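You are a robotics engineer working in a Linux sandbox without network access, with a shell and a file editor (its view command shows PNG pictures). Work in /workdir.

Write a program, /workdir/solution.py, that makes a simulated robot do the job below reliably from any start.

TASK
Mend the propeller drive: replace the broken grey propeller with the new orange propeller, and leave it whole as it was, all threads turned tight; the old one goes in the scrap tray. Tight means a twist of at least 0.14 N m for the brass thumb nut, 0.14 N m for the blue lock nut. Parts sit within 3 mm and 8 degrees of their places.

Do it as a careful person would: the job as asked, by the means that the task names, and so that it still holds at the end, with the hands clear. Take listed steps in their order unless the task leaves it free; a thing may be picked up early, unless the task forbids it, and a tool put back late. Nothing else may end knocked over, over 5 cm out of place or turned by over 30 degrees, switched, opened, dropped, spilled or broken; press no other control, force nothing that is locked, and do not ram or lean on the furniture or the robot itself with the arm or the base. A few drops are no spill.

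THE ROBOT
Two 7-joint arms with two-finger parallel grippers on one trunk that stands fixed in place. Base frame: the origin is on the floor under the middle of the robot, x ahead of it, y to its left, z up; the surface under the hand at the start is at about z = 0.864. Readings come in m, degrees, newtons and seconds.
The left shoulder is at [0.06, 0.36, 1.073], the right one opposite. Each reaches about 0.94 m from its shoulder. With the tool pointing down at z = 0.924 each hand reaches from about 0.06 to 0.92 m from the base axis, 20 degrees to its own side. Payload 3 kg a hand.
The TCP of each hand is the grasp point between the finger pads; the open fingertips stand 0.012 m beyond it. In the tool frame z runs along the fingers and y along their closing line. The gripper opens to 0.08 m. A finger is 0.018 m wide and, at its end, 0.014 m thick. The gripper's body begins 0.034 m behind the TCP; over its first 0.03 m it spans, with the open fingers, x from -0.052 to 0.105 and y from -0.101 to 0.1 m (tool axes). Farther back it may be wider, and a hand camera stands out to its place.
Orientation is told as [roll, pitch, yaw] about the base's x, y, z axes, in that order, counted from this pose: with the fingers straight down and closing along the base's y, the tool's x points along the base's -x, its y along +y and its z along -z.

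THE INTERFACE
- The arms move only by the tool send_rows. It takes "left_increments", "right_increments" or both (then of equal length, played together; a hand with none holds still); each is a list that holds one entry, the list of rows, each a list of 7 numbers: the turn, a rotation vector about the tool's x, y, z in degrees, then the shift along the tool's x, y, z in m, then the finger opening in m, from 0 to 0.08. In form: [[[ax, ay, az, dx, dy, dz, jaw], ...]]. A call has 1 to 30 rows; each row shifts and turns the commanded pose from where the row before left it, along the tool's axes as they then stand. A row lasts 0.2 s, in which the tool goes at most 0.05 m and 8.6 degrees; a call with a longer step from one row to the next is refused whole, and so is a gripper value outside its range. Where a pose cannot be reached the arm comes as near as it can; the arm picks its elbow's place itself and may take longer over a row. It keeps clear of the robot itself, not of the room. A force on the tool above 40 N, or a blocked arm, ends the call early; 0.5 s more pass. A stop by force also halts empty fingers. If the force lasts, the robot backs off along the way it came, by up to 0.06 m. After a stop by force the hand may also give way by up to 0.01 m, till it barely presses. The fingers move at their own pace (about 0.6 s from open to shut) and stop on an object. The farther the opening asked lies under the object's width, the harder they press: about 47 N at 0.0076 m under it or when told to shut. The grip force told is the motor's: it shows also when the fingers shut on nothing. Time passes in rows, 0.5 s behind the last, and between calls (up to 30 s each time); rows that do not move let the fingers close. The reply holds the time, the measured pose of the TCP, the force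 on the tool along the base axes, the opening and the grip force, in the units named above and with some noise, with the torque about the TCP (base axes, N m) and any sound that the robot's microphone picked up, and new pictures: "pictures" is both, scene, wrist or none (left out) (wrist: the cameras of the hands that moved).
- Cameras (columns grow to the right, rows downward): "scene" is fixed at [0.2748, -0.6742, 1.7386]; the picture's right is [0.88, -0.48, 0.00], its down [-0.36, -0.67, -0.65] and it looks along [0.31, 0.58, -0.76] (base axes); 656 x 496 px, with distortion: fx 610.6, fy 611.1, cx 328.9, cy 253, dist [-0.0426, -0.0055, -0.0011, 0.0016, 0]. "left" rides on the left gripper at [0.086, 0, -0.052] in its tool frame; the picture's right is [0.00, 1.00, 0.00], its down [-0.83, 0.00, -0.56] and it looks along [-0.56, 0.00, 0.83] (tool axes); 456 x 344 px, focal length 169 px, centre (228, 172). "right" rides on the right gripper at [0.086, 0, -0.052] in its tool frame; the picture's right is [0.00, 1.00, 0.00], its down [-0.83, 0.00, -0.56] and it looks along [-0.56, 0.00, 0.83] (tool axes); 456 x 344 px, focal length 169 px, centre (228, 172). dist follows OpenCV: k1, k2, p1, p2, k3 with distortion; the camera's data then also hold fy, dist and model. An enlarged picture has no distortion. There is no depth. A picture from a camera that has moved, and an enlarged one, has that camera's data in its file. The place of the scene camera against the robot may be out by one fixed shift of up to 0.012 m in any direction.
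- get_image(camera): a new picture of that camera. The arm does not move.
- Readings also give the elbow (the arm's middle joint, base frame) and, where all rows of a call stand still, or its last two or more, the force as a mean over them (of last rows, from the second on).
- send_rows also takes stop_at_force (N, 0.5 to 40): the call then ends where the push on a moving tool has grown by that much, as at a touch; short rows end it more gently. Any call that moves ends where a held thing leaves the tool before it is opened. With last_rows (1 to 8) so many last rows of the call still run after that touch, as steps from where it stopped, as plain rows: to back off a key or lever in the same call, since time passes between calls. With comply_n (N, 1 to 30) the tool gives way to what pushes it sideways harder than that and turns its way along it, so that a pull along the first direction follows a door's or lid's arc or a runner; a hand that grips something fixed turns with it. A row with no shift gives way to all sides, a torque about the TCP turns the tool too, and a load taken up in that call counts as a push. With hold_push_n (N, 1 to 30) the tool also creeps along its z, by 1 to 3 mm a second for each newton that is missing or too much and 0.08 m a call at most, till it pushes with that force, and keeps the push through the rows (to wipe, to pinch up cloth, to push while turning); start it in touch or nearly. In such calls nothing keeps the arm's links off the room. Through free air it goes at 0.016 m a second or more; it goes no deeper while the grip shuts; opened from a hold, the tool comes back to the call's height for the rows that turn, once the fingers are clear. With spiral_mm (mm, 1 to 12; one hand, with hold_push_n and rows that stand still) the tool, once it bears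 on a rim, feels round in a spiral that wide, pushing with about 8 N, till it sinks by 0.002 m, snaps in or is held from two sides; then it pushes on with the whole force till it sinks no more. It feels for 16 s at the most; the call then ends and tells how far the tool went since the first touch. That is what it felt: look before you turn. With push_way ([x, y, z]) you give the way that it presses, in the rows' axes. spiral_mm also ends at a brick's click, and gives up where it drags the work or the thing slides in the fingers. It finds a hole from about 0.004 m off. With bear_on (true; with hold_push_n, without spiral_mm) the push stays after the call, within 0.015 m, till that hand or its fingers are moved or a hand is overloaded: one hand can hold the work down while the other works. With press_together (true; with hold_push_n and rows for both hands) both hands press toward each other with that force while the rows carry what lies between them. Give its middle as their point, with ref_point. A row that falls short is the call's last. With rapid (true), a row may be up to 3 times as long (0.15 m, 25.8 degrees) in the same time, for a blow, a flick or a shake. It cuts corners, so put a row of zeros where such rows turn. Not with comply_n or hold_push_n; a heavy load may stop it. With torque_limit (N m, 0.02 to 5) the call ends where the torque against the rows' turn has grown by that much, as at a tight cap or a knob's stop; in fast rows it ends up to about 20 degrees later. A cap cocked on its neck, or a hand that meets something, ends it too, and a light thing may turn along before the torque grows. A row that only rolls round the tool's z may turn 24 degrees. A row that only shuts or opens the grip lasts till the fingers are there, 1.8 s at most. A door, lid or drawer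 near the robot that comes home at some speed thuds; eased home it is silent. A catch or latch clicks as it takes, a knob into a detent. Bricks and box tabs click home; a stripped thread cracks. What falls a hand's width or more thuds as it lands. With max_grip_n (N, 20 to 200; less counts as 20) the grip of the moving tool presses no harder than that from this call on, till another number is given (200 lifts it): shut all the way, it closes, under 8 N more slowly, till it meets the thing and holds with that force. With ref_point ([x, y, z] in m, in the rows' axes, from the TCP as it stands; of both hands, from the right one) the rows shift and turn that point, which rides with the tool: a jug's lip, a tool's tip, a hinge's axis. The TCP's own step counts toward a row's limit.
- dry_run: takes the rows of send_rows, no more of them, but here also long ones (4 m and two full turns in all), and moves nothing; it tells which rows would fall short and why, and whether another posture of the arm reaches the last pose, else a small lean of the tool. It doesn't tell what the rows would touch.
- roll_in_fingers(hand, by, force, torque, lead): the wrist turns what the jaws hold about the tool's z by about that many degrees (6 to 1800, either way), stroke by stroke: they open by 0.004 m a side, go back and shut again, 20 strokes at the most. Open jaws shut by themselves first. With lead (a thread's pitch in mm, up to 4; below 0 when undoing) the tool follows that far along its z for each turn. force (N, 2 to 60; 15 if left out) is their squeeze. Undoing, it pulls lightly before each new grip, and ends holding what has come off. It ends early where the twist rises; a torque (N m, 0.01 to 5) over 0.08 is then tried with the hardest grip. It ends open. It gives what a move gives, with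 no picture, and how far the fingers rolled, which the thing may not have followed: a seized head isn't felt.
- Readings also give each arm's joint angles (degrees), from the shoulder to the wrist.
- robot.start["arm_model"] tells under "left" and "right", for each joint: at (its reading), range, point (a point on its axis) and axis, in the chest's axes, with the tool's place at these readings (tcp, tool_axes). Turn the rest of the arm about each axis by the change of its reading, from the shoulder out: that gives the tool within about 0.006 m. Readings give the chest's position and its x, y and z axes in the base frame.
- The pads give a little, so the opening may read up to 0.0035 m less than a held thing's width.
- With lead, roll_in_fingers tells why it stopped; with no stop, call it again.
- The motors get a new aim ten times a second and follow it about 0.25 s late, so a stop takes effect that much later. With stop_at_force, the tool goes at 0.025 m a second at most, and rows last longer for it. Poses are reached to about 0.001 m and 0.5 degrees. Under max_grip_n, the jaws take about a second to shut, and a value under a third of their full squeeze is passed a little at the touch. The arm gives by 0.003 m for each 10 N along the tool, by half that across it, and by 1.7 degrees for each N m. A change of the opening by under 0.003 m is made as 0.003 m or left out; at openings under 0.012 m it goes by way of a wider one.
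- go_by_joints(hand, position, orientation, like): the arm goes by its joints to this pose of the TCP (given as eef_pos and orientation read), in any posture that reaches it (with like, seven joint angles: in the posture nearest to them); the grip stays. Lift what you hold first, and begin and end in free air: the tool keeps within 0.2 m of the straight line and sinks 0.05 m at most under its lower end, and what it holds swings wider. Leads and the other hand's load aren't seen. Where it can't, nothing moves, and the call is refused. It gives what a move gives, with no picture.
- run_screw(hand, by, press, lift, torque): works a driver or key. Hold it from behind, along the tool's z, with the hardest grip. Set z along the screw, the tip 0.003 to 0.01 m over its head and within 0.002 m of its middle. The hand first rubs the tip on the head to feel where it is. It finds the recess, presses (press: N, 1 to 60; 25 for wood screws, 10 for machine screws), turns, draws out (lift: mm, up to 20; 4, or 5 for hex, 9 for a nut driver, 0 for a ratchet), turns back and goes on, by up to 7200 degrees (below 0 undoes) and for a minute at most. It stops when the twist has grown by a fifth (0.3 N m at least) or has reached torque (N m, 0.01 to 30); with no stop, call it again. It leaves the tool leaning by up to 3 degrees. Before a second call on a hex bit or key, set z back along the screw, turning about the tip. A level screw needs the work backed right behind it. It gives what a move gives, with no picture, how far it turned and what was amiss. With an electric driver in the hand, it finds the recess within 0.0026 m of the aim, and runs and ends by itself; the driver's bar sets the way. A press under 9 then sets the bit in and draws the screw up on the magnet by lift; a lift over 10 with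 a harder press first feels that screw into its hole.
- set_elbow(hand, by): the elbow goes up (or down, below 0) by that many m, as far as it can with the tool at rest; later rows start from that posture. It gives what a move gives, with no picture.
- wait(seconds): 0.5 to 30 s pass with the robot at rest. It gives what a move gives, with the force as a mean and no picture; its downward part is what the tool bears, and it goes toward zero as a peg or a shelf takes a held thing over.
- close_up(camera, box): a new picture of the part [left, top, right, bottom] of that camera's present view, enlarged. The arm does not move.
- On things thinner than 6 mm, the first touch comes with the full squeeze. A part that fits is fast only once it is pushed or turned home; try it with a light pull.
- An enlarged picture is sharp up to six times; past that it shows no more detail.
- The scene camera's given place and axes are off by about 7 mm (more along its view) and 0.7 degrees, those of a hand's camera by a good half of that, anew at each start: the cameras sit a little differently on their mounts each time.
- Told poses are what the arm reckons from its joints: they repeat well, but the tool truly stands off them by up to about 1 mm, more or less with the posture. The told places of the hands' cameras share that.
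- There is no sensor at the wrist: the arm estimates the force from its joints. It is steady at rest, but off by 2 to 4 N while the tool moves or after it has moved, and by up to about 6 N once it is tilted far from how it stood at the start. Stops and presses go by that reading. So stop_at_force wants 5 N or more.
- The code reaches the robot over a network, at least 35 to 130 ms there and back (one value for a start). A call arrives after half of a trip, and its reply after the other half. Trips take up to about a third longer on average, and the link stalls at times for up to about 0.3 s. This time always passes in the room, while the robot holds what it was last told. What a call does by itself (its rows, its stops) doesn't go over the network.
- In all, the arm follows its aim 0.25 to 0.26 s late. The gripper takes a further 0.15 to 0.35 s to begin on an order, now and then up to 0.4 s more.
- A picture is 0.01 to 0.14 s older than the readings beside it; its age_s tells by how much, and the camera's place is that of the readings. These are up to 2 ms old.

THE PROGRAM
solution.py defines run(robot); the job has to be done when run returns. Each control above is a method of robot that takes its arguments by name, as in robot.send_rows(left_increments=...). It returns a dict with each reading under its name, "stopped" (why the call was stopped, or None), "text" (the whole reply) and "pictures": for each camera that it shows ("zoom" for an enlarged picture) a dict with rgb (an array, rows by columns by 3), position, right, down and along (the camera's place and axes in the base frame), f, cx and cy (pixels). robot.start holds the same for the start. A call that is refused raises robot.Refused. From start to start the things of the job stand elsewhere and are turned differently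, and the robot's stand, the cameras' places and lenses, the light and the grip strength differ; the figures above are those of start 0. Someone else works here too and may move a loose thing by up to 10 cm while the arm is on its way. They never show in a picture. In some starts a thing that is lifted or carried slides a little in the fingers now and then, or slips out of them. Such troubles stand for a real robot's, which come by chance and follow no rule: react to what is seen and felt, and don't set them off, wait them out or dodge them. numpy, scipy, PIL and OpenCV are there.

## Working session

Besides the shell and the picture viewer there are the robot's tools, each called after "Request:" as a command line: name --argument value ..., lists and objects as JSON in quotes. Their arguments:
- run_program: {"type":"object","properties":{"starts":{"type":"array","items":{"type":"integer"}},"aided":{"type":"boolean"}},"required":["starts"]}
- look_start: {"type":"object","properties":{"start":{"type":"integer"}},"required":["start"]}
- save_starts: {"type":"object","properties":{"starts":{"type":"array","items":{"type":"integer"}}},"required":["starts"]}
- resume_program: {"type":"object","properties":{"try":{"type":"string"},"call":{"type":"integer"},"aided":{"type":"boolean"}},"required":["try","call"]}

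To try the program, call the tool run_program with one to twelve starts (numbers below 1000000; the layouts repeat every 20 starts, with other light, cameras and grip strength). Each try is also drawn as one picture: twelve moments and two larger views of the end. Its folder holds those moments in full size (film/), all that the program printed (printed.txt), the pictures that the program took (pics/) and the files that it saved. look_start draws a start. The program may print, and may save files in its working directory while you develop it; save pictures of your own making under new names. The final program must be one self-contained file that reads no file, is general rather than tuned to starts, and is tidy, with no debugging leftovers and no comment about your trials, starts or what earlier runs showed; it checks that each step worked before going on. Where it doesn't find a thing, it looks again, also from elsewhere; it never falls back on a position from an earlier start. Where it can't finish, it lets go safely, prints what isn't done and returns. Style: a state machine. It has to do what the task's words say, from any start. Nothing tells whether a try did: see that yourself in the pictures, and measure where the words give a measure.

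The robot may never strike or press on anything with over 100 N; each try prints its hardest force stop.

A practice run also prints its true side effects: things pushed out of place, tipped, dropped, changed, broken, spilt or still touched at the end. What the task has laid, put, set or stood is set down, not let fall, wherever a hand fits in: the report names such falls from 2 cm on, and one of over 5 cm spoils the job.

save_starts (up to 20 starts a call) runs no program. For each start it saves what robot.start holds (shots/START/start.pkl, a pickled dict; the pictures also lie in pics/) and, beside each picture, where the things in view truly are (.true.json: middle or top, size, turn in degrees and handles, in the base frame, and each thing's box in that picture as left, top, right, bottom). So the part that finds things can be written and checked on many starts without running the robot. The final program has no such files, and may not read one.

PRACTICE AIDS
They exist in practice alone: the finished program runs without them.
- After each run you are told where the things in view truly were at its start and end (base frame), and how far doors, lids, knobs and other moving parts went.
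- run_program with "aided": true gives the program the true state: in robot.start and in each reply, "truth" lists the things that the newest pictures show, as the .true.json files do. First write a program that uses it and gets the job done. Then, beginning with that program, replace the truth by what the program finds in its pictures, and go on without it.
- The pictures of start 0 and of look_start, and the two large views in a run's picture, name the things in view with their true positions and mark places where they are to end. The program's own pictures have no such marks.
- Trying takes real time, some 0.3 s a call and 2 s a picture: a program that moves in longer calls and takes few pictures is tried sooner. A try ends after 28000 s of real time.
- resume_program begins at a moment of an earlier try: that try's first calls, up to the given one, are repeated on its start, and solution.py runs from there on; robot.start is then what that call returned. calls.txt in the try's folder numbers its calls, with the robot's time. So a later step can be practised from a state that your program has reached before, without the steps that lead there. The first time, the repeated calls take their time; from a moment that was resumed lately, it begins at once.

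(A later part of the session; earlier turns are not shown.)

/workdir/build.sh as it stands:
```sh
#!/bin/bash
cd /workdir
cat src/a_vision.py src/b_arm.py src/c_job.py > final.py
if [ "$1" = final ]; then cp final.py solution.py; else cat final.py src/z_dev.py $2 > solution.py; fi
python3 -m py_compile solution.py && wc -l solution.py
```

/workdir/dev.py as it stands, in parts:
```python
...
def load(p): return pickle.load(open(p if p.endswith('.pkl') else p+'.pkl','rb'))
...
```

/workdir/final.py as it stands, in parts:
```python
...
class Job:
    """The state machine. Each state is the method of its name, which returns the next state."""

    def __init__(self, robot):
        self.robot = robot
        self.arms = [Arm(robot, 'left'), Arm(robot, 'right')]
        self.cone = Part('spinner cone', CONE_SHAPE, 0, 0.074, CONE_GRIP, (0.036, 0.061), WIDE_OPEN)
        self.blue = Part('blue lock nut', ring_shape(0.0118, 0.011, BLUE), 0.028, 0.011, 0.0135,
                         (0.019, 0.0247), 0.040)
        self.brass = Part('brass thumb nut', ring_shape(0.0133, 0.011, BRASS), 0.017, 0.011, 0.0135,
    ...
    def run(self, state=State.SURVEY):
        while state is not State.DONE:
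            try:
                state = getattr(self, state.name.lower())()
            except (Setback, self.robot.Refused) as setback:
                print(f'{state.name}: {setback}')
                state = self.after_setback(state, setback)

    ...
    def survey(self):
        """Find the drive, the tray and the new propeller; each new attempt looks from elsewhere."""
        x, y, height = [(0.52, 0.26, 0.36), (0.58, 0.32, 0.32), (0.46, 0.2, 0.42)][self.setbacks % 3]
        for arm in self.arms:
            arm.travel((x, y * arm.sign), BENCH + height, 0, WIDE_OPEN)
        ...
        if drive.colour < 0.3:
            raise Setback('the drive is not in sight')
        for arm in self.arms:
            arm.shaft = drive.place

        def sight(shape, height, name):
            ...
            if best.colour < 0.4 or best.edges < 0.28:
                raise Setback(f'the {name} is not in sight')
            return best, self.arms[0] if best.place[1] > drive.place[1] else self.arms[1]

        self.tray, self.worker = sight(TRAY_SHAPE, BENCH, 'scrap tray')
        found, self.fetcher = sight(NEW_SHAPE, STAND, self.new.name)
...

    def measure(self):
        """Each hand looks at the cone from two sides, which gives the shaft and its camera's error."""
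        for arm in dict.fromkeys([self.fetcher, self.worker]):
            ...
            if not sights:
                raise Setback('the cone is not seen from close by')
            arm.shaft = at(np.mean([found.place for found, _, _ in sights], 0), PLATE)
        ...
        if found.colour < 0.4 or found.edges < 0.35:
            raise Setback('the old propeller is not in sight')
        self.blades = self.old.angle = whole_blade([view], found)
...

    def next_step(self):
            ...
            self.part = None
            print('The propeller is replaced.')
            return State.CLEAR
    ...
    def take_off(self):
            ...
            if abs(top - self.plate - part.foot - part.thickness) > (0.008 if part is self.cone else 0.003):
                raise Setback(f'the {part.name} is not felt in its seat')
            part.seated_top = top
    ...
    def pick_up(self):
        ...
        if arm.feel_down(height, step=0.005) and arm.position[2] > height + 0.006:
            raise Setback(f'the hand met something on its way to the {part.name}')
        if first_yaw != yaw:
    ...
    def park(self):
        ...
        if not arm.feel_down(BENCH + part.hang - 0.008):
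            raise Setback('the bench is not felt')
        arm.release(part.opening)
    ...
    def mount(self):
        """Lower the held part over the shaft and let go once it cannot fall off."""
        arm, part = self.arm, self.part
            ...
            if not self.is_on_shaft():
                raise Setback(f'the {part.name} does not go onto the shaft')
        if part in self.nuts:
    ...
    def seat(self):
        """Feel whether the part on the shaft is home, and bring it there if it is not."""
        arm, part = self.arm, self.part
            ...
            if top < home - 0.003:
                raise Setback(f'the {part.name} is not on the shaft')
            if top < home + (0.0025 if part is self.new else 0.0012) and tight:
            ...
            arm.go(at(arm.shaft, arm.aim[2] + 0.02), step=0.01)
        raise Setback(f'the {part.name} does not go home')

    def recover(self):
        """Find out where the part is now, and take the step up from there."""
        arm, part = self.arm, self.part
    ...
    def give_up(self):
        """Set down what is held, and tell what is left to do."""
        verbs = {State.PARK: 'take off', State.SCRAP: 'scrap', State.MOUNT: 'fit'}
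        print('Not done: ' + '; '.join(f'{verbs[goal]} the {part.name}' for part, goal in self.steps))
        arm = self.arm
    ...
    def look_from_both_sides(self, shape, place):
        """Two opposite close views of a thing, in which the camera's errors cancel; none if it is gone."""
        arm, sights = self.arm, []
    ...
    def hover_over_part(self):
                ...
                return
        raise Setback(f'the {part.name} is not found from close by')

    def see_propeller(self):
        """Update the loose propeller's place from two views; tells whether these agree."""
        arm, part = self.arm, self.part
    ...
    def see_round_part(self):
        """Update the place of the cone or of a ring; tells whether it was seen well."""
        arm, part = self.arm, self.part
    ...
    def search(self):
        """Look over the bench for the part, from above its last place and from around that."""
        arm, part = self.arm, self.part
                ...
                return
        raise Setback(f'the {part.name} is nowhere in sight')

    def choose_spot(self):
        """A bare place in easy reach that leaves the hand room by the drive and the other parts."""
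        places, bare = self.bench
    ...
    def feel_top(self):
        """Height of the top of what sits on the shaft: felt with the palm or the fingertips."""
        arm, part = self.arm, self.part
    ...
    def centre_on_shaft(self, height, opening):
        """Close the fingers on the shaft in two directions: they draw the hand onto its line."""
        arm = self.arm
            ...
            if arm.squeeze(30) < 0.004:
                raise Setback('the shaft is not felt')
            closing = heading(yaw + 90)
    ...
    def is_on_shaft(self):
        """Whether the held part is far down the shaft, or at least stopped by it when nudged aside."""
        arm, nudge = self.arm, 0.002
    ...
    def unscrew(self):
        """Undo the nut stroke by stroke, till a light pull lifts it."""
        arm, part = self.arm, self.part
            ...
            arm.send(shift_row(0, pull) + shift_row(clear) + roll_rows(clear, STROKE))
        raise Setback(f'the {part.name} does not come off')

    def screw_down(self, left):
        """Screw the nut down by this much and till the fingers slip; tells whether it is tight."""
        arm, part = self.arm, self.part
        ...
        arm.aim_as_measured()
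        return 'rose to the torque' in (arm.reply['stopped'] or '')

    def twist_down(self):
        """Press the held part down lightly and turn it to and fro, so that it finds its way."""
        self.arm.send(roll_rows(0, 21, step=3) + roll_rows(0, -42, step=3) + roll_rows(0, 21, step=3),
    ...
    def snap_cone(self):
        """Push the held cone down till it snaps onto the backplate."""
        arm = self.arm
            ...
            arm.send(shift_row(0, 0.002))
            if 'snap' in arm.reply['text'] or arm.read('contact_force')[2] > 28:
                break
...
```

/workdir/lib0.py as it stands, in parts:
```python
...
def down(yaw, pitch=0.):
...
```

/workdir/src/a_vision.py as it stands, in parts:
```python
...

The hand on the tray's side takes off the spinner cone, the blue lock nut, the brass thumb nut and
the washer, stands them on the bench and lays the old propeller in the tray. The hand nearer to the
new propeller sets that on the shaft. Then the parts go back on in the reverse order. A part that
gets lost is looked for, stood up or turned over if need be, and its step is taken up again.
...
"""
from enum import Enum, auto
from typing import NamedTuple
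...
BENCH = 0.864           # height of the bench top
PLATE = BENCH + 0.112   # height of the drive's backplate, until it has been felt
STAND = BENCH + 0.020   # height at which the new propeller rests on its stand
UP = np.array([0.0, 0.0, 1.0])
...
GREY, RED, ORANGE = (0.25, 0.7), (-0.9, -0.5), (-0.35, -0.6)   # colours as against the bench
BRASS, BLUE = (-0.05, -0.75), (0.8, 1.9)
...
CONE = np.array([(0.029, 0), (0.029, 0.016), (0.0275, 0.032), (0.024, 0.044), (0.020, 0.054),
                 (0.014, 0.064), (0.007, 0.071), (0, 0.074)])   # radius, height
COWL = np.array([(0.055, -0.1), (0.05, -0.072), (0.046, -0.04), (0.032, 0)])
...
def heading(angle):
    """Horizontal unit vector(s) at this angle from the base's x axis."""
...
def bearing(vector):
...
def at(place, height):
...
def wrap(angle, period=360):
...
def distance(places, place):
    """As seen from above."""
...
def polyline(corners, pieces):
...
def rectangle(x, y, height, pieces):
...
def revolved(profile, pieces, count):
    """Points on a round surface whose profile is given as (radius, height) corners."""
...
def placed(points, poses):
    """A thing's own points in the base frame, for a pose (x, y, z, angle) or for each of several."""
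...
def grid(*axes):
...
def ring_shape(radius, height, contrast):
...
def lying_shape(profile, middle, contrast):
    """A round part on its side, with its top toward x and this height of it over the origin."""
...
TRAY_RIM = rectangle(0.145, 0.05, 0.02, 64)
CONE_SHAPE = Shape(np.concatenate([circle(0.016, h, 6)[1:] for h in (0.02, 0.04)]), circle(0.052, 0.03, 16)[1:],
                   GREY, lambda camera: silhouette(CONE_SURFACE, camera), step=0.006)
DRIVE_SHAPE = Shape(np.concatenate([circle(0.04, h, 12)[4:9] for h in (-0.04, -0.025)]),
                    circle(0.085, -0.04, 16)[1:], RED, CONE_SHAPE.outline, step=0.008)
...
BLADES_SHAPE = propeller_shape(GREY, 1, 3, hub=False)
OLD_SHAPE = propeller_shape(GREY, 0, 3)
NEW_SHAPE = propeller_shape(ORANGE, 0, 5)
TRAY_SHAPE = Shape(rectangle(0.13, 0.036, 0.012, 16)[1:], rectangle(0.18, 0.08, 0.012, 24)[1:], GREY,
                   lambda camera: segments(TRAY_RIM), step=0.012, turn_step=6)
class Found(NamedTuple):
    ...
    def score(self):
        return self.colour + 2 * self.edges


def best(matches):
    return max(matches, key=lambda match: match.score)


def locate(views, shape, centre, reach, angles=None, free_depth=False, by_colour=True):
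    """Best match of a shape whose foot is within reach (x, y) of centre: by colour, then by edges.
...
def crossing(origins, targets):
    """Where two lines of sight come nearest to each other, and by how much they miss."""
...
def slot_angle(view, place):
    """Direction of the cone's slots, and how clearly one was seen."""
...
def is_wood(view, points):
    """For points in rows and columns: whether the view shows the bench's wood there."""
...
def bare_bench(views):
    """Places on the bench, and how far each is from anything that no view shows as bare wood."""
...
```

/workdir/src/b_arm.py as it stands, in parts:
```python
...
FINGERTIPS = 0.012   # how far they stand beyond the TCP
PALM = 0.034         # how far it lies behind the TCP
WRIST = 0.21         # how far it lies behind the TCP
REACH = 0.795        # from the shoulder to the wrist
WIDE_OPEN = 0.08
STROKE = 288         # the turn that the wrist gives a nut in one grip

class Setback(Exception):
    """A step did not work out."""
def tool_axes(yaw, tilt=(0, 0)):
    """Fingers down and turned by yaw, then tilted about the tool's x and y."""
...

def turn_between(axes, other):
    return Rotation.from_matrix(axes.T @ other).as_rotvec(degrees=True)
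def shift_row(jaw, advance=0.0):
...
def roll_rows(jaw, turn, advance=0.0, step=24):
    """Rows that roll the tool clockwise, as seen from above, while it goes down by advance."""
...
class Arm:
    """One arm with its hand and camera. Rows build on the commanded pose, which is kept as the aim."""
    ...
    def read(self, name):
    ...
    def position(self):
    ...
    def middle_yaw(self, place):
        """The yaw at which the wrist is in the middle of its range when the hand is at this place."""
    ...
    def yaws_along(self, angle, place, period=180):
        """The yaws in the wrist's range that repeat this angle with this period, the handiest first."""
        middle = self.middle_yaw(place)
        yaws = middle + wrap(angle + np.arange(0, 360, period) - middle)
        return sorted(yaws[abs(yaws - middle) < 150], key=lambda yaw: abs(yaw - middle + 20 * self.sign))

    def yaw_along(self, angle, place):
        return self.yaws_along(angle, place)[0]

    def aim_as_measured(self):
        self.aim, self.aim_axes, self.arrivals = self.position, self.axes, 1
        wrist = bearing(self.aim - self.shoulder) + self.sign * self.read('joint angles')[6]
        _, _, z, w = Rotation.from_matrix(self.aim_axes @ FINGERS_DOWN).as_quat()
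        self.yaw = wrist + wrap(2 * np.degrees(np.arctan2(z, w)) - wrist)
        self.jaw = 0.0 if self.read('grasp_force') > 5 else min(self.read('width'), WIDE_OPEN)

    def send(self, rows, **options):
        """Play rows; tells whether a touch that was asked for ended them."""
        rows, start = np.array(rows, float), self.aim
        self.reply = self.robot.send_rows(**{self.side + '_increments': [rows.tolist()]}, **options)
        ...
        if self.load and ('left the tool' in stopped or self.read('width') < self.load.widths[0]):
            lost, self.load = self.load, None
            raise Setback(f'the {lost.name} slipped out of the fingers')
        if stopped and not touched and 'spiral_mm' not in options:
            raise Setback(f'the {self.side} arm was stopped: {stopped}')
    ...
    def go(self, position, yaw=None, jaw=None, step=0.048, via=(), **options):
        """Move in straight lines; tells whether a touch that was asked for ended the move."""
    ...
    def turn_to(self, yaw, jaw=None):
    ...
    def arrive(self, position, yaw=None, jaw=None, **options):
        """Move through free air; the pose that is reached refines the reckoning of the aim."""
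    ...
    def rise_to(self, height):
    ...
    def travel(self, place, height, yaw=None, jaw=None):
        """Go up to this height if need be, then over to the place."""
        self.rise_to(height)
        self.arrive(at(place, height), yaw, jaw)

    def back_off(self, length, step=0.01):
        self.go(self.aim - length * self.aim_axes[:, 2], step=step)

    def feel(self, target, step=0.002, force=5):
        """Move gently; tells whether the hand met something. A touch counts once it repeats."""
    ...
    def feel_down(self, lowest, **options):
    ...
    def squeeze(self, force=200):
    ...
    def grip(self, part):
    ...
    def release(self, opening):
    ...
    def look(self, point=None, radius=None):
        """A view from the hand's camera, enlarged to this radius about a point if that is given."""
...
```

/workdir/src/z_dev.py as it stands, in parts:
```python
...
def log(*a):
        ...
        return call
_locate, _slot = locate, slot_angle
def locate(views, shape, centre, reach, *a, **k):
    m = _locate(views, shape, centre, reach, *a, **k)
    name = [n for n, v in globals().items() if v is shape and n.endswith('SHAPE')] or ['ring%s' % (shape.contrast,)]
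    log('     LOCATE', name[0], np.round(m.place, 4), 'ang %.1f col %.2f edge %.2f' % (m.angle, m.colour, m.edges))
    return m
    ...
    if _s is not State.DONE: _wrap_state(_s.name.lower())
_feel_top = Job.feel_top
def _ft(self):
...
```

```bash
cd /workdir && python3 - <<'E'
s=open('src/b_arm.py').read()
s=s.replace('''        yaws = middle + wrap(angle + np.arange(0, 360, period) - middle)
        return sorted(yaws[abs(yaws - middle) < 150], key=lambda yaw: abs(yaw - middle + 20 * self.sign))

    def yaw_along(self, angle, place):
        return self.yaws_along(angle, place)[0]
''','''        yaws = middle + wrap(angle + np.arange(0, 360, period) - middle)
        return sorted(yaws[abs(yaws - middle) < WRIST_TURN], key=lambda yaw: abs(yaw - middle + 20 * self.sign))

    def yaw_along(self, angle, place):
        return self.yaws_along(angle, place)[0]

    def yaw_near(self, angle, place):
        middle = self.middle_yaw(place)
        return middle + np.clip(wrap(angle - middle), -WRIST_TURN, WRIST_TURN)

    def within_reach(self, place, height):
        """The point at this height, as near to the place as the arm gets with the fingers down."""
        farthest = np.sqrt(REACH ** 2 - (height + WRIST - self.shoulder[2]) ** 2)
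        share = min(1, farthest / distance(place, self.shoulder))
        return at(self.shoulder + share * (place - self.shoulder), height)
''')
s=s.replace('''STROKE = 288 ''','''WRIST_TURN = 150     # each way from the middle of its range
STROKE = 288 ''')
s=s.replace('''            lost, self.load = self.load, None
''','''            lost, self.load = self.load, None
            lost.place = at(self.position, BENCH)
''')
s=s.replace('''        self.rise_to(height)
        self.arrive(at(place, height), yaw, jaw)
''','''        self.rise_to(height)
        self.arrive(at(place, height), yaw, jaw)

    def look_down(self, place, height, yaw):
        self.travel(self.within_reach(place, height), height, yaw)
''') if False else s
s=s.replace('''WIDE_OPEN = 0.08
''','''WIDE_OPEN = 0.08
''')
s=s.replace('''def turn_between''','''def hand_boxes(opening):
    """Fingers, body and camera as pairs of opposite corners in the tool's axes."""
    finger = opening / 2 + 0.02
    return np.array([[(-0.009, -finger, -PALM), (0.009, finger, FINGERTIPS)],
                     [(-0.052, -0.101, -0.25), (0.052, 0.101, -PALM)],
                     [(0, -0.05, -0.1), (0.108, 0.05, -PALM)]])


def turn_between''')
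open('src/b_arm.py','w').write(s)
E
cat > src/c_job.py <<'E'


# --------------------------------------------------------------------------------------- the job

SHAFT_TIP = 0.043        # heights over the backplate
TRAVEL = 0.105
OVERVIEW = BENCH + 0.28  # height from which a lost part is looked for
TRAY_FLOOR = BENCH + 0.004
BY_THE_DRIVE = 0.3       # within this distance of the shaft, parts are carried high
ENTRY = 0.06             # the last stretch to a loose part, which goes along the fingers
PITCH = 0.00125
THREAD = 6 * PITCH       # how far a nut is screwed on
TIGHT = 0.17             # N m, with a margin over what is asked
MAX_SETBACKS = 8         # in one step
MAX_STATES = 40


@dataclass(eq=False)
class Part:
    """A part of the drive: its build, how it is handled, and what is known of its whereabouts."""
    name: str
    shape: Shape
    radius: float
    thickness: float
    foot: float                 # height of its seat over the backplate
    hang: float                 # from the TCP down to its foot, when held
    widths: tuple               # between which the fingers stand on it
    opening: float              # of the fingers when clear of it
    berth: float                # how far from the drive it is parked
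    side_shape: Shape = None
    pitches: tuple = (-20, 40)  # how far the hand can pitch on it before it meets the bench
    seated_top: float = None    # as felt before it was taken off
    place: np.ndarray = None    # off the drive
    angle: float = 0.0
    lying: bool = False         # on its side


def ring(name, contrast, radius, thickness, **handling):
    return Part(name, ring_shape(radius, thickness, contrast), radius, thickness, hang=0.0134,
                widths=(2 * radius - 0.005, 2 * radius + 0.001), opening=2 * radius + 0.016,
                side_shape=lying_shape([(radius, 0), (radius, thickness)], thickness / 2, contrast), **handling)


def propeller(name, shape, **handling):
    return Part(name, shape, 0.0147, 0.012, foot=0, widths=(0.024, 0.031), berth=0.3, **handling)


class State(Enum):
    SURVEY = auto()
    MEASURE = auto()
    NEXT_STEP = auto()
    TAKE_OFF = auto()
    PICK_UP = auto()
    PARK = auto()
    SCRAP = auto()
    MOUNT = auto()
    SEAT = auto()
    TURN_OVER = auto()
    RECOVER = auto()
    GIVE_UP = auto()
    CLEAR = auto()
    DONE = auto()


class Job:
    """The state machine. Each state is the method of its name, which returns the next state."""

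    def __init__(self, robot):
        self.robot = robot
        self.arms = [Arm(robot, 'left'), Arm(robot, 'right')]
        self.cone = Part('spinner cone', CONE_SHAPE, 0.029, 0.074, foot=0, hang=0.074 - PALM,
                         widths=(0.036, 0.061), opening=WIDE_OPEN, berth=0.6,
                         side_shape=lying_shape(CONE, 0.028, GREY), pitches=(-28, 50))
        self.blue = ring('blue lock nut', BLUE, 0.0118, 0.011, foot=0.028, berth=0.44)
        self.brass = ring('brass thumb nut', BRASS, 0.0133, 0.011, foot=0.017, berth=0.36)
        self.washer = ring('washer', GREY, 0.0135, 0.005, foot=0.012, berth=0.28)
        self.old = propeller('old propeller', OLD_SHAPE, hang=0.0138, opening=0.042)
        self.new = propeller('new propeller', NEW_SHAPE, hang=0.0145, opening=0.044)
        self.nuts, self.propellers = (self.blue, self.brass), (self.old, self.new)
        self.kept = [self.cone, self.blue, self.brass, self.washer]
        self.steps = ([(part, State.PARK) for part in self.kept]
                      + [(self.old, State.SCRAP), (self.new, State.MOUNT)]
                      + [(part, State.MOUNT) for part in reversed(self.kept)])
        self.part = self.goal = self.arm = None   # of the step at hand
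        self.worker = self.helper = None          # the arm on the tray's side, and the other one
        self.tray = self.bench = self.blades = None
        self.plate = PLATE
        self.setbacks = self.states = 0
        self.blocked = []                         # postures in which the hand did not get to the part

    def run(self, state=State.SURVEY):
        while state is not State.DONE:
            self.states += 1
            ending = state in (State.GIVE_UP, State.CLEAR)
            if not ending and (self.setbacks > MAX_SETBACKS or self.states > MAX_STATES):
                state, ending = State.GIVE_UP, True
            try:
                state = getattr(self, state.name.lower())()
            except (Setback, self.robot.Refused) as setback:
                print(f'{state.name}: {setback}')
                self.setbacks += 1
                if ending:
                    state = State.CLEAR if state is State.GIVE_UP else State.DONE
                else:
                    state = State.RECOVER if self.part else State.SURVEY

    # States

    def survey(self):
        """Find the drive, the tray and the new propeller; each new attempt looks from elsewhere."""
        x, y, height = [(0.52, 0.26, 0.36), (0.58, 0.32, 0.32), (0.54, 0.38, 0.36)][self.setbacks % 3]
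        for arm in self.arms:
            arm.travel((x, y * arm.sign), BENCH + height, 0, WIDE_OPEN)
        views = [arm.look() for arm in self.arms]
        drive = locate(views, DRIVE_SHAPE, at((0.7, 0), PLATE), (0.22, 0.4))
        if drive.colour < 0.3:
            raise Setback('the drive is not in sight')
        for arm in self.arms:
            arm.shaft = drive.place

        def sight(shape, height, name):
            found = best(locate([view], shape, at((0.7, 0.33 * arm.sign), height), (0.2, 0.33))
                         for arm, view in zip(self.arms, views))
            if found.colour < 0.4 or found.edges < 0.28:
                raise Setback(f'the {name} is not in sight')
            return found

        self.tray = sight(TRAY_SHAPE, BENCH, 'scrap tray')
        self.new.place, self.new.angle = sight(NEW_SHAPE, STAND, self.new.name)[:2]
        self.worker, self.helper = self.arms if self.tray.place[1] > drive.place[1] else self.arms[::-1]
        self.bench = bare_bench(views)
        return State.MEASURE

    def measure(self):
        """Each hand looks at the cone from two sides, which gives the shaft and its camera's error."""
        for arm in (self.helper, self.worker):
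            self.use(arm)
            sights = self.look_from_both_sides(CONE_SHAPE, arm.shaft)
            if not sights:
                raise Setback('the cone is not seen from close by')
            arm.shaft = at(np.mean([found.place for found, _, _ in sights], 0), PLATE)
            error = np.mean([axes.T @ (found.place - arm.shaft) for found, _, axes in sights], 0)
            arm.lens_shift = arm.lens_shift - error
        arm.turn_to(0)
        found = locate([arm.look(arm.shaft, 0.11)], BLADES_SHAPE, arm.shaft, (0, 0))
        if not found.convincing:
            raise Setback('the old propeller is not in sight')
        self.blades = self.old.angle = found.angle
        return State.NEXT_STEP

    def next_step(self):
        if self.part:
            self.steps.pop(0)
        if not self.steps:
            print('The propeller is replaced.')
            return State.CLEAR
        self.part, self.goal = self.steps[0]
        self.setbacks, self.states, self.blocked = 0, 0, []
        if self.part is self.new:
            self.use(self.helper)
            self.centre_on_shaft(self.plate + SHAFT_TIP - 0.004, 0.022)
        return State.PICK_UP if self.goal is State.MOUNT else State.TAKE_OFF

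    def take_off(self):
        """Lift the topmost part off the shaft; a nut is undone first."""
        arm, part = self.use(self.worker), self.part
        if part is self.old:
            self.find_tray()
        top = self.feel_top()
        if part.seated_top is None:
            if abs(top - self.plate - part.foot - part.thickness) > (0.008 if part is self.cone else 0.003):
                raise Setback(f'the {part.name} is not felt in its seat')
            part.seated_top = top
            if part in (self.cone, self.blue):
                self.plate = top - part.foot - part.thickness
        if part is self.blue:
            self.centre_on_shaft(top - part.thickness + part.hang, part.opening)
        self.reach_around(top)
        if part in self.nuts:
            self.unscrew()
        else:
            arm.grip(part)
        arm.go(at(arm.shaft, arm.aim[2] + 0.014), step=0.002 if part is self.cone else 0.005)
        arm.go(at(arm.shaft, self.over_tip()), step=0.01)
        return State.TURN_OVER if self.goal is State.MOUNT else self.goal

    def pick_up(self):
        """Take the loose part from where it lies now."""
        part = self.part
        if part is self.old:
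            self.find_tray()
        self.hover_over_part()
        arm = self.arm
        target, yaw, pitch = self.choose_grip()
        first_yaw = yaw
        if part in (*self.nuts, self.washer) and not part.lying and pitch == 0:
            across = yaw + 90 * np.sign(arm.middle_yaw(target) - yaw)
            if min(self.room(target, angle, 0) for angle in np.linspace(across, yaw, 7)) > 0.002:
                first_yaw = across
        if pitch:
            arm.rise_to(self.plate + TRAVEL)
        arm.tilt = (5 * np.sin(np.radians(yaw)) if part is self.new else 0, pitch)
        target = target + self.lean_offset(yaw)
        entry = target - ENTRY * tool_axes(yaw, arm.tilt)[:, 2]
        self.blocked.append((yaw, pitch))
        arm.arrive(at(entry, max(arm.aim[2], entry[2])), first_yaw, min(part.opening + 0.004, WIDE_OPEN))
        for stop in (entry, target):
            if arm.feel(stop, step=0.005) and np.linalg.norm(arm.position - target) > 0.006:
                raise Setback(f'the hand met something on its way to the {part.name}')
        self.blocked.pop()
        if first_yaw != yaw:
            arm.squeeze(20)
            arm.release(part.opening)
            arm.turn_to(yaw)
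        if part is self.cone and not part.lying:
            arm.feel_down(target[2] - 0.010)
        arm.grip(part)
        arm.back_off(ENTRY if pitch else 0.025, step=0.007)
        arm.tilt = (0.7 * arm.tilt[0], pitch)
        return State.PARK if part.lying else self.goal

    def park(self):
        """Stand the held part on a bare place of the bench, and see that it stands there."""
        self.set_down()
        self.hover_over_part()
        return State.NEXT_STEP if self.goal is State.PARK and not self.part.lying else State.PICK_UP

    def scrap(self):
        """Lay the old propeller in the tray, and see that the tray is still under it."""
        arm, part, floor = self.arm, self.part, TRAY_FLOOR + self.part.hang
        middle = at(self.tray.place, floor)
        yaw, _ = self.roomiest(middle, arm.yaws_along(self.tray.angle, middle), arm.tilt[1:])
        self.carry(middle + 0.028 * UP, yaw, arm.tilt)
        if not arm.feel_down(floor - 0.008) or arm.position[2] > floor + 0.013:
            raise Setback('the floor of the tray is not felt')
        self.let_go(at(middle, TRAY_FLOOR))
        self.find_tray()
        if not self.in_tray(part.place, margins=(0.115, 0.015)):
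            raise Setback(f'the {part.name} is not in the tray')
        return State.NEXT_STEP

    def mount(self):
        """Lower the held part over the shaft and let go once it cannot fall off."""
        arm, part = self.arm, self.part
        above = at(arm.shaft, self.over_tip())
        yaw, _ = self.roomiest(above, arm.yaws_along(self.blades, arm.shaft), arm.tilt[1:])
        self.carry(above + self.lean_offset(yaw), yaw, arm.tilt)
        seated = self.plate + part.foot + part.hang
        if part is self.cone:
            arm.arrive(at(arm.shaft, seated + 0.028), step=0.008)
        arm.feel_down(seated - 0.005, step=0.003, force=6)
        if part is self.cone:
            self.snap_cone()
        elif not self.is_on_shaft():
            arm.send(shift_row(0) * 5, hold_push_n=8, spiral_mm=5, push_way=(-arm.aim_axes[2]).tolist())
            arm.feel_down(seated - 0.005, step=0.003, force=6)
            if not self.is_on_shaft():
                raise Setback(f'the {part.name} does not go onto the shaft')
        self.let_go(None)
        return State.SEAT

    def seat(self):
        """Feel whether the part on the shaft is home, and bring it there if it is not."""
        arm, part = self.use(self.worker), self.part
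        home = self.old.seated_top if part is self.new else part.seated_top
        tight = part not in self.nuts
        for _ in range(4):
            top = self.feel_top()
            if top < home - 0.003:
                raise Setback(f'the {part.name} is not on the shaft')
            if top < home + (0.0025 if part is self.new else 0.0012) and tight:
                return State.NEXT_STEP
            self.reach_around(top)
            if part in self.nuts:
                tight = self.screw_down(top - home)
            elif part is self.cone:
                arm.grip(part)
                self.snap_cone()
            else:
                arm.grip(part)
                self.twist_down()
            self.let_go(None)
            if not tight and top < home + THREAD / 3:
                print(f'The {part.name} spins freely on its seat: it has to be turned over.')
                return State.TAKE_OFF
        raise Setback(f'the {part.name} does not go home')

    def turn_over(self):
        """Pass the held nut to the other hand, which meets it head-on and so has it the other way up."""
        giver, taker, part = self.worker, self.helper, self.part
        meeting = at(giver.shaft + (-0.03, 0.2 * giver.sign, 0), OVERVIEW)
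        toward_taker = heading(90 * taker.sign)
        facing = meeting + (2 * part.hang - part.thickness) * toward_taker
        giver.travel(meeting, OVERVIEW, -90 * giver.sign)
        try:
            giver.tilt, taker.tilt = (0, -90), (90 * taker.sign, 0)
            giver.arrive(meeting)
            taker.arrive(facing + 0.14 * toward_taker, 0, part.opening)
            taker.arrive(facing + 0.025 * toward_taker, step=0.02)
            if taker.feel(facing) and np.linalg.norm(taker.position - facing) > 0.004:
                raise Setback('the hands do not fit together')
            taker.grip(part)
            giver.release(part.opening)
            self.arm = taker
        finally:
            taker.back_off(0.14, step=0.02)
            giver.back_off(0.1, step=0.02)
            for arm in (giver, taker):
                arm.tilt = (0, 0)
                arm.go(arm.aim)
        self.rest(giver)
        return State.MOUNT

    def recover(self):
        """Find out where the part is now, and take the step up from there."""
        arm, part = self.arm, self.part
        arm.tilt = tuple(turn_between(tool_axes(arm.yaw), arm.aim_axes)[:2])
        if not arm.load:
            arm.release(max(part.opening, arm.jaw))
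        if arm.aim[2] < self.plate and abs(arm.tilt[1]) > 8:
            arm.back_off(ENTRY)
        arm.go(at(arm.aim, max(arm.aim[2], self.plate + TRAVEL)), step=0.01 if arm.load else 0.03)
        if arm.load:
            return State.PARK
        arm.tilt = (0, 0)
        if part.place is None or distance(part.place, arm.shaft) < 0.03:
            arm = self.use(self.worker)
            if self.feel_top() > self.plate + part.foot + part.thickness - 0.003:
                part.place = None
                return State.SEAT if self.goal is State.MOUNT else State.TAKE_OFF
            part.place = at(arm.shaft, BENCH)
        self.search()
        return State.PICK_UP

    def give_up(self):
        """Tell what is left to do, and set down what is held."""
        verbs = {State.PARK: 'take off', State.SCRAP: 'scrap', State.MOUNT: 'fit'}
        print('Not done: ' + '; '.join(f'{verbs[goal]} the {part.name}' for part, goal in self.steps))
        if self.arm and self.arm.load:
            self.set_down()
        return State.CLEAR

    def clear(self):
        for arm in self.arms:
            if arm.load:
                arm.feel_down(BENCH + FINGERTIPS, step=0.005)
                arm.release(arm.load.opening)
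            self.rest(arm)
        return State.DONE

    # Arms

    def rest(self, arm):
        arm.tilt = (0, 0)
        arm.rise_to(self.plate + TRAVEL + 0.02)
        arm.go(at((0.5, 0.34 * arm.sign), BENCH + 0.36), 0)

    def use(self, arm):
        if self.arm and self.arm is not arm:
            self.rest(self.arm)
        self.arm = arm
        return arm

    def use_arm_for(self, place):
        """The worker, unless the place is a long way for it and nearer to the helper."""
        ways = [distance(place, arm.shoulder) for arm in (self.worker, self.helper)]
        far = ways[0] > max(ways[1], 0.77) and self.part is not self.old
        return self.use(self.helper if far else self.worker)

    # Finding things

    def look_from_both_sides(self, shape, place):
        """Two opposite close views of a thing, in which the camera's errors cancel; none if it is gone."""
        arm, sights = self.arm, []
        above = arm.within_reach(place, place[2] + 0.13)
        arm.travel(above, above[2], 0)
        for yaw in (0, -180 * arm.sign):
            if yaw:
                arm.arrive(above, yaw)
            view = arm.look(place + shape.face.mean(0), 0.062)
            found = locate([view], shape, place, (0.024, 0.024), free_depth=True, by_colour=not self.in_tray(place))
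            if not found.convincing:
                return []
            sights.append((found, view, arm.axes))
        return sights

    def find_tray(self):
        arm = self.use(self.worker)
        for shift in (0, 0.06, -0.06):
            above = arm.within_reach(self.tray.place + shift * heading(self.tray.angle), self.plate + TRAVEL)
            arm.travel(above, above[2], arm.yaw_along(self.tray.angle, above) + 90 * arm.sign, WIDE_OPEN)
            found = locate([arm.look()], TRAY_SHAPE, self.tray.place, (0.15, 0.15))
            if found.colour > 0.4 and found.edges > 0.25:
                self.tray = found
                return
        raise Setback('the scrap tray is not in sight')

    def in_tray(self, place, margins=(0, 0)):
        offset = heading(self.tray.angle + np.array([0, 90])) @ (place - self.tray.place)
        return np.all(np.abs(offset) + margins < (0.142, 0.047))

    def hover_over_part(self):
        """Bring a hand right over the loose part and see exactly where that lies now."""
        part = self.part
        for _ in range(6):
            expected = part.place
            self.use_arm_for(expected)
            steady = self.see_propeller() if part in self.propellers else self.see_round_part()
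            if steady and distance(part.place, expected) < 0.012:
                return
        raise Setback(f'the {part.name} is not found from close by')

    def see_propeller(self):
        """Update the loose propeller's place from two views; tells whether these agree."""
        arm, part = self.arm, self.part
        if distance(arm.aim, part.place) > 0.05:
            arm.travel(arm.within_reach(part.place, self.plate + TRAVEL), self.plate + TRAVEL, 0, part.opening)
        sights = self.look_from_both_sides(part.shape, part.place)
        if not sights:
            self.search()
            return False
        (first, _, _), (second, _, _) = sights
        middle = part.shape.face.mean(0)
        place, gap = crossing([view.origin for _, view, _ in sights], [first.place + middle, second.place + middle])
        turn = wrap(second.angle - first.angle, 180)
        part.place = at(place, np.clip(place[2] - middle[2], BENCH, STAND + 0.003))
        part.angle = first.angle + turn / 2
        return gap < 0.003 and abs(turn) < 3 and abs(place[2] - middle[2] - part.place[2]) < 0.004

    def see_round_part(self):
        """Update the place of the cone or of a ring; tells whether it was seen well."""
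        arm, part = self.arm, self.part
        slots_matter = part is self.cone and not part.lying
        by_drive = distance(part.place, arm.shaft) < 0.22
        if slots_matter:
            yaw = arm.yaw_along(part.angle, part.place)
        else:
            yaw = arm.yaw_near(bearing(arm.shaft - part.place) if by_drive else 0, part.place)
        if by_drive or distance(arm.aim, part.place) > 0.08:
            arm.travel(arm.within_reach(part.place, self.plate + TRAVEL), self.plate + TRAVEL, yaw, part.opening)
        if not by_drive:
            arm.travel(arm.within_reach(part.place, BENCH + 0.105), BENCH + 0.105, yaw)
        view, found = self.examine(part.place)
        if not found:
            self.search()
            return False
        if part is not self.cone or part.lying:
            return True
        angle, clearness = slot_angle(view, found.place)
        turn = wrap(angle - part.angle, 180) if clearness > 0.4 else 60
        part.angle += turn
        return slots_matter and abs(turn) < 4

    def examine(self, place):
        """Look closely for the cone or ring near this place, and note how it stands or lies there."""
        part, in_tray = self.part, self.in_tray(place)
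        place = at(place, TRAY_FLOOR if in_tray else BENCH)
        view = self.arm.look(place + part.shape.face.mean(0), 0.034 + 1.25 * part.radius)
        found = upright = locate([view], part.shape, place, (0.03, 0.03),
                                 free_depth=part is self.cone, by_colour=not in_tray)
        if upright.edges < 0.75:
            near = at(place if part is self.cone else upright.place, place[2])
            found = best([upright] + [locate([view], part.side_shape, near, (part.radius,) * 2, [angle],
                                             by_colour=not in_tray) for angle in range(0, 360, 15)])
        if not found.convincing:
            return view, None
        part.place, part.lying = at(found.place, place[2]), found is not upright
        if part.lying:
            part.angle = found.angle
        return view, found

    def search(self):
        """Look over the bench for the part, from above its last place and from around that."""
        part, last = self.part, self.part.place
        for shift, angle in [(0, 0), (0, 180), (0.15, -60), (-0.15, 60), (0.3, 0), (-0.3, 0)]:
            middle = at((np.clip(last[0], 0.64, 0.78), np.clip(last[1] + shift, -0.7, 0.7)), BENCH)
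            arm = self.use_arm_for(middle)
            above = arm.within_reach(at((min(middle[0], 0.7), middle[1]), 0), OVERVIEW)
            arm.travel(above, OVERVIEW, arm.yaw_near(angle, above), WIDE_OPEN)
            view = arm.look(middle, 0.2)
            found = locate([view], part.shape, middle, (0.17, 0.2))
            on_wood = is_wood(view, placed(part.shape.around, [[*found.place, found.angle]])).mean() > 0.4
            if found.colour > 0.3 and on_wood and self.confirm(found):
                return
            if distance(middle, self.tray.place) < 0.2 and self.confirm(self.look_into_tray()):
                return
        raise Setback(f'the {part.name} is nowhere in sight')

    def look_into_tray(self):
        """The best match for the part in the tray, where only its edges tell."""
        middle = at(self.tray.place, TRAY_FLOOR)
        reach = np.abs(placed(TRAY_RIM, [0, 0, 0, self.tray.angle])).max(0)[:2] - self.part.radius
        angles = self.tray.angle + np.arange(-24, 25, 3) if self.part in self.propellers else None
        return locate([self.arm.look(middle, 0.12)], self.part.shape, middle, reach, angles, by_colour=False)

    def confirm(self, found):
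        """Whether a match from afar is the part; if so, its place is noted."""
        if self.part not in self.propellers:
            return self.examine(found.place)[1] is not None
        if found.convincing:
            self.part.place, self.part.angle = found[:2]
        return found.convincing

    # Room for the hand

    def choose_spot(self):
        """A bare place in easy reach that leaves the hand room by the drive and the other parts."""
        (places, bare), part = self.bench, self.part
        from_drive = distance(places, self.arm.shaft)
        lack = (np.maximum(part.berth - from_drive, 0) + 8 * np.maximum(0.24 - from_drive, 0)
                + 8 * np.maximum(distance(places, self.arm.shoulder) - 0.72, 0)
                + 2 * np.maximum(0.66 - places[:, 0], 0)
                + 8 * np.maximum(part.radius + 0.048 - bare, 0))
        for other in self.kept:
            if other is not part and other.place is not None:
                gap = 0.22 if self.cone in (other, part) else 0.15 if part in self.propellers else 0.075
                lack += 2 * np.maximum(gap - distance(places, other.place), 0)
        return places[np.argmin(from_drive + 5 * lack)]

    def obstacles(self):
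        """Points on the drive, the tray's rim and the other loose parts."""
        drive = [revolved(COWL, 12, 30), rectangle(0.06, 0.06, COWL[0, 1], 48), grid([0], [0], [0.02, SHAFT_TIP])]
        if any(part.place is None for part in self.propellers):
            drive.append(grid(np.linspace(-0.115, 0.115, 24), [-0.012, 0.012], [0.008]))
        loose = [part.place + revolved([(part.radius, 0), (part.radius, part.thickness)], 3, 12)
                 for part in self.kept if part is not self.part and part.place is not None]
        return np.concatenate([placed(np.concatenate(drive), [*self.arm.shaft, self.blades]),
                               placed(TRAY_RIM, [*self.tray.place, self.tray.angle]), *loose])

    def room(self, target, yaw, pitch):
        """The least gap to other things, or to the end of the arm's reach, on the hand's way to target."""
        axes, boxes = tool_axes(yaw, (0, pitch)), hand_boxes(self.part.opening)
        entry = target - ENTRY * axes[:, 2]
        way = polyline([target, entry, at(entry, max(entry[2], BENCH + 0.16))], 10)
        local = ((self.obstacles() - way[:, None]) @ axes)[:, :, None]
        gap = np.maximum(boxes[:, 0] - local, local - boxes[:, 1]).max(3).min()
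        stretch = np.linalg.norm(way - WRIST * axes[:, 2] - self.arm.shoulder, axis=1).max()
        return min(gap, REACH + 0.006 - stretch)

    def roomiest(self, target, yaws, pitches, postures=None):
        """The first posture (yaw, pitch) that leaves the hand room, else the one that leaves most."""
        def merit(posture):
            failures = sum(abs(yaw - posture[0]) < 35 and pitch == posture[1] for yaw, pitch in self.blocked)
            return min(self.room(target, *posture), 0.005) - 0.015 * failures

        return max(postures or [(yaw, pitch) for pitch in pitches for yaw in yaws], key=merit)

    def choose_grip(self):
        """Place, yaw and pitch in which to grip the loose part. The hand leans over a lying one's top."""
        arm, part = self.arm, self.part
        if part.lying:
            target = part.place + 1.36 * part.radius * UP
            yaws = arm.yaws_along(part.angle, target)
            leaning = [(yaw, part.pitches[int(abs(wrap(yaw - part.angle)) < 90)]) for yaw in yaws]
            others = [(yaw, pitch) for pitch in (0, *part.pitches) for yaw in yaws]
            return (target, *self.roomiest(target, None, None, leaning + others))
        if part is self.cone:
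            target = part.place + (part.hang + 0.004) * UP
            return (target, *self.roomiest(target, arm.yaws_along(part.angle, target), [0]))
        target = part.place + part.hang * UP
        yaws = arm.yaws_along(*((part.angle, target) if part in self.propellers else (self.blades, target, 15)))
        yaws.sort(key=lambda yaw: abs(yaw - arm.yaw_along(self.blades, arm.shaft)))
        yaw, pitch = self.roomiest(target, yaws, [0, -15, 20, 40])
        return target + 0.003 * UP * (pitch != 0), yaw, pitch

    # Carrying

    def over_tip(self):
        """Height of the TCP at which the held part clears the shaft."""
        return self.plate + SHAFT_TIP + self.part.hang + 0.018

    def lean_offset(self, yaw):
        """From the middle of the held part to the TCP of a hand that leans sideways."""
        fingers = tool_axes(yaw, (self.arm.tilt[0], 0))[:, 2]
        return at((self.part.thickness / 2 - self.part.hang) * fingers, 0)

    def carry(self, target, yaw, tilt):
        """Take the held part to a place: high by the drive, and just over the bench elsewhere."""
        arm, part = self.arm, self.part
        turns = abs(yaw - arm.yaw) + np.linalg.norm(np.subtract(tilt, arm.tilt)) > 15
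        if turns:
            arm.rise_to(self.over_tip())
        arm.tilt = tilt
        if turns:
            arm.go(arm.aim, yaw)
        line = np.linspace(arm.aim, target, 100)
        low = (BENCH if part.place is None else part.place[2]) + part.hang + 0.033
        heights = np.where(distance(line, arm.shaft) < BY_THE_DRIVE, self.over_tip(), low)
        via = [at(arm.aim, heights[0])]
        for i in np.flatnonzero(np.diff(heights)):
            via += [at(line[i], heights[i]), at(line[i], heights[i + 1])]
        arm.arrive(target, yaw, via=via + [at(target, heights[-1])])

    def set_down(self):
        """Stand the held part on a bare place of the bench; one that lay is tipped upright on the way."""
        arm, part = self.arm, self.part
        target = self.choose_spot() + part.hang * UP
        pitch = part.pitches[int(abs(wrap(arm.yaw - part.angle)) > 90)] if part.lying else arm.tilt[1]
        lengthwise = part is self.cone or part in self.propellers
        yaws = arm.yaws_along(90, target) if lengthwise else arm.yaws_along(arm.yaw, target, 15)
        yaw, _ = self.roomiest(target, sorted(yaws, key=lambda yaw: abs(yaw - arm.yaw)), [pitch])
        self.carry(target + 0.022 * UP, yaw, (0, pitch))
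        if not arm.feel_down(target[2] - 0.008) or arm.position[2] > target[2] + 0.018:
            raise Setback('the bench is not felt')
        part.angle, part.lying = yaw, False
        self.let_go(at(target, BENCH))

    def let_go(self, place):
        """Release the part at this place, or on the shaft, and draw the fingers back from it."""
        arm = self.arm
        arm.release(self.part.opening)
        self.part.place = place
        arm.back_off(ENTRY if abs(arm.tilt[1]) > 8 else 0.02)
        arm.tilt = (0, 0)

    # Work at the shaft

    def over_shaft(self, yaw, jaw):
        arm = self.arm
        if distance(arm.aim, arm.shaft) > 0.004:
            arm.travel(arm.shaft, self.plate + TRAVEL, yaw, jaw)
        else:
            arm.go(at(arm.shaft, arm.aim[2]), yaw, jaw)

    def feel_top(self):
        """Height of the top of what sits on the shaft: felt with the palm or the fingertips."""
        arm, part = self.arm, self.part
        reach = -PALM if part is self.cone else FINGERTIPS
        seated = self.plate + part.foot + part.thickness + reach
        yaw = arm.yaw_along(self.blades, arm.shaft)
        self.over_shaft(yaw, WIDE_OPEN if part is self.cone else 0.016)
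        arm.send(shift_row(arm.jaw))
        start = seated + (0.008 if self.goal is not State.MOUNT else 0.016)
        if arm.aim[2] > start and self.setbacks == 0:
            arm.arrive(at(arm.shaft, start), step=0.02)
        arm.feel_down(seated - 0.008)
        return arm.position[2] - reach

    def reach_around(self, top):
        """Bring the open fingers down beside the part on the shaft, whose top is at this height."""
        arm, part = self.arm, self.part
        if part is not self.cone:
            arm.go(at(arm.shaft, top + FINGERTIPS + 0.003), jaw=part.opening)
            arm.send(shift_row(part.opening))
            arm.go(at(arm.shaft, top - part.thickness + part.hang), step=0.008)

    def centre_on_shaft(self, height, opening):
        """Close the fingers on the shaft in two directions: they draw the hand onto its line."""
        arm = self.arm
        yaw = arm.yaw_along(self.blades, arm.shaft)
        self.over_shaft(yaw, arm.jaw)
        arm.go(at(arm.shaft, height + 0.013), jaw=opening, step=0.02)
        arm.send(shift_row(opening))
        for yaw in (yaw, yaw + 90 * arm.sign):
            arm.arrive(at(arm.shaft, height), yaw, step=0.008)
            if arm.squeeze(30) < 0.004:
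                raise Setback('the shaft is not felt')
            closing = heading(yaw + 90)
            arm.shaft = arm.shaft + closing * ((arm.position - arm.shaft) @ closing)
            arm.release(opening)

    def is_on_shaft(self):
        """Whether the held part is far down the shaft, or at least stopped by it when nudged aside."""
        arm, nudge = self.arm, 0.002
        if arm.position[2] < self.plate + SHAFT_TIP + self.part.hang - 0.008:
            return True
        reached = []
        for shift in (nudge, -2 * nudge, nudge):
            arm.send([[0, 0, 0, 0, shift, 0, 0]] + shift_row(0))
            reached.append(arm.position)
        return np.linalg.norm(reached[0] - reached[1]) < 1.2 * nudge

    def unscrew(self):
        """Undo the nut stroke by stroke, till a light pull lifts it."""
        arm, part = self.arm, self.part
        rise, pull = PITCH * STROKE / 360, 0.003
        arm.turn_to(arm.middle_yaw(arm.shaft) - STROKE / 2)
        for _ in range(14):
            arm.go(at(arm.shaft, arm.aim[2]))
            arm.grip(part)
            arm.send(roll_rows(0, -STROKE, -rise))
            before = arm.position[2]
            arm.send(shift_row(0, -pull) + shift_row(0))
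            if arm.position[2] > before + 0.6 * pull:
                return
            arm.load = None
            clear = arm.read('width') + 0.008
            arm.send(shift_row(0, pull) + shift_row(clear) + roll_rows(clear, STROKE))
        raise Setback(f'the {part.name} does not come off')

    def screw_down(self, left):
        """Screw the nut down by this much and till the fingers slip; tells whether it is tight."""
        arm, part = self.arm, self.part
        left = np.clip(left, 0, 2 * THREAD)
        advance = PITCH * STROKE / 360
        seated = arm.aim[2] - left
        clear = part.widths[1] + 0.007
        for stroke in range(int(np.ceil(left / advance + 0.7))):
            arm.turn_to(arm.middle_yaw(arm.shaft) + STROKE / 2, clear)
            arm.grip(part)
            push = 0.003 if stroke == 0 and left > THREAD / 2 else 0
            arm.send(shift_row(0, push) + roll_rows(0, STROKE, min(advance, arm.aim[2] - seated))
                     + shift_row(0, -push))
            arm.release(clear)
        arm.go(at(arm.shaft, arm.aim[2]), arm.middle_yaw(arm.shaft) + 60)
        arm.reply = self.robot.roll_in_fingers(hand=arm.side, by=60, force=15, torque=TIGHT, lead=1000 * PITCH)
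        arm.aim_as_measured()
        return 'rose to the torque' in (arm.reply['stopped'] or '')

    def twist_down(self):
        """Press the held part down lightly and turn it to and fro, so that it finds its way."""
        self.arm.send(roll_rows(0, 21, step=3) + roll_rows(0, -42, step=3) + roll_rows(0, 21, step=3),
                      hold_push_n=6)

    def snap_cone(self):
        """Push the held cone down till it snaps onto the backplate."""
        arm = self.arm
        home = self.cone.seated_top - PALM
        if arm.position[2] > home + 0.009:
            self.twist_down()
        for _ in range(14):
            arm.send(shift_row(0, 0.002))
            if 'snap' in arm.reply['text'] or arm.read('contact_force')[2] > 28:
                break
        arm.go(at(arm.aim, arm.position[2] + 0.001), step=0.004)


def run(robot):
    Job(robot).run()
E
python3 - <<'E'
s=open('/workdir/src/a_vision.py').read()
s=s.replace("from enum import Enum","from dataclasses import dataclass\nfrom enum import Enum")
s=s.replace('''        return self.colour + 2 * self.edges

''','''        return self.colour + 2 * self.edges

    @property
    def convincing(self):
        return self.edges > 0.33 and self.score > 1.15

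''')
open('/workdir/src/a_vision.py','w').write(s)
s=open('/workdir/src/z_dev.py').read()
s=s.replace("'ring%s' % (shape.contrast,)","'ring%s' % (shape.contrast,)")
s=s.replace('''    log('     LOCATE', name[0]''','''    if shape.turn_step == 4: LYING.append(m); return m
    log('     LOCATE', name[0]''')
s=s.replace("_locate, _slot =","LYING = []\n_locate, _slot =")
s=s.replace('''_feel_top = Job''','''_examine = Job.examine
def _ex(self, place):
    LYING.clear(); r = _examine(self, place)
    if LYING: m = best(LYING); log('     LYING', np.round(m.place, 4), 'ang %.1f col %.2f edge %.2f' % (m.angle, m.colour, m.edges), '->', r[1] is not None, self.part.lying)
    return r
Job.examine = _ex
_roomiest = Job.roomiest
def _rm(self, target, *a):
    r = _roomiest(self, target, *a); log('     POSTURE', np.round(target, 3), np.round(r), 'room %.3f' % self.room(target, *r)); return r
Job.roomiest = _rm
_feel_top = Job''')
open('/workdir/src/z_dev.py','w').write(s)
E
./build.sh dev; python3 -c "import solution" ; python3 -m pyflakes final.py 2>/dev/null | head
```

```text
1404 solution.py
```

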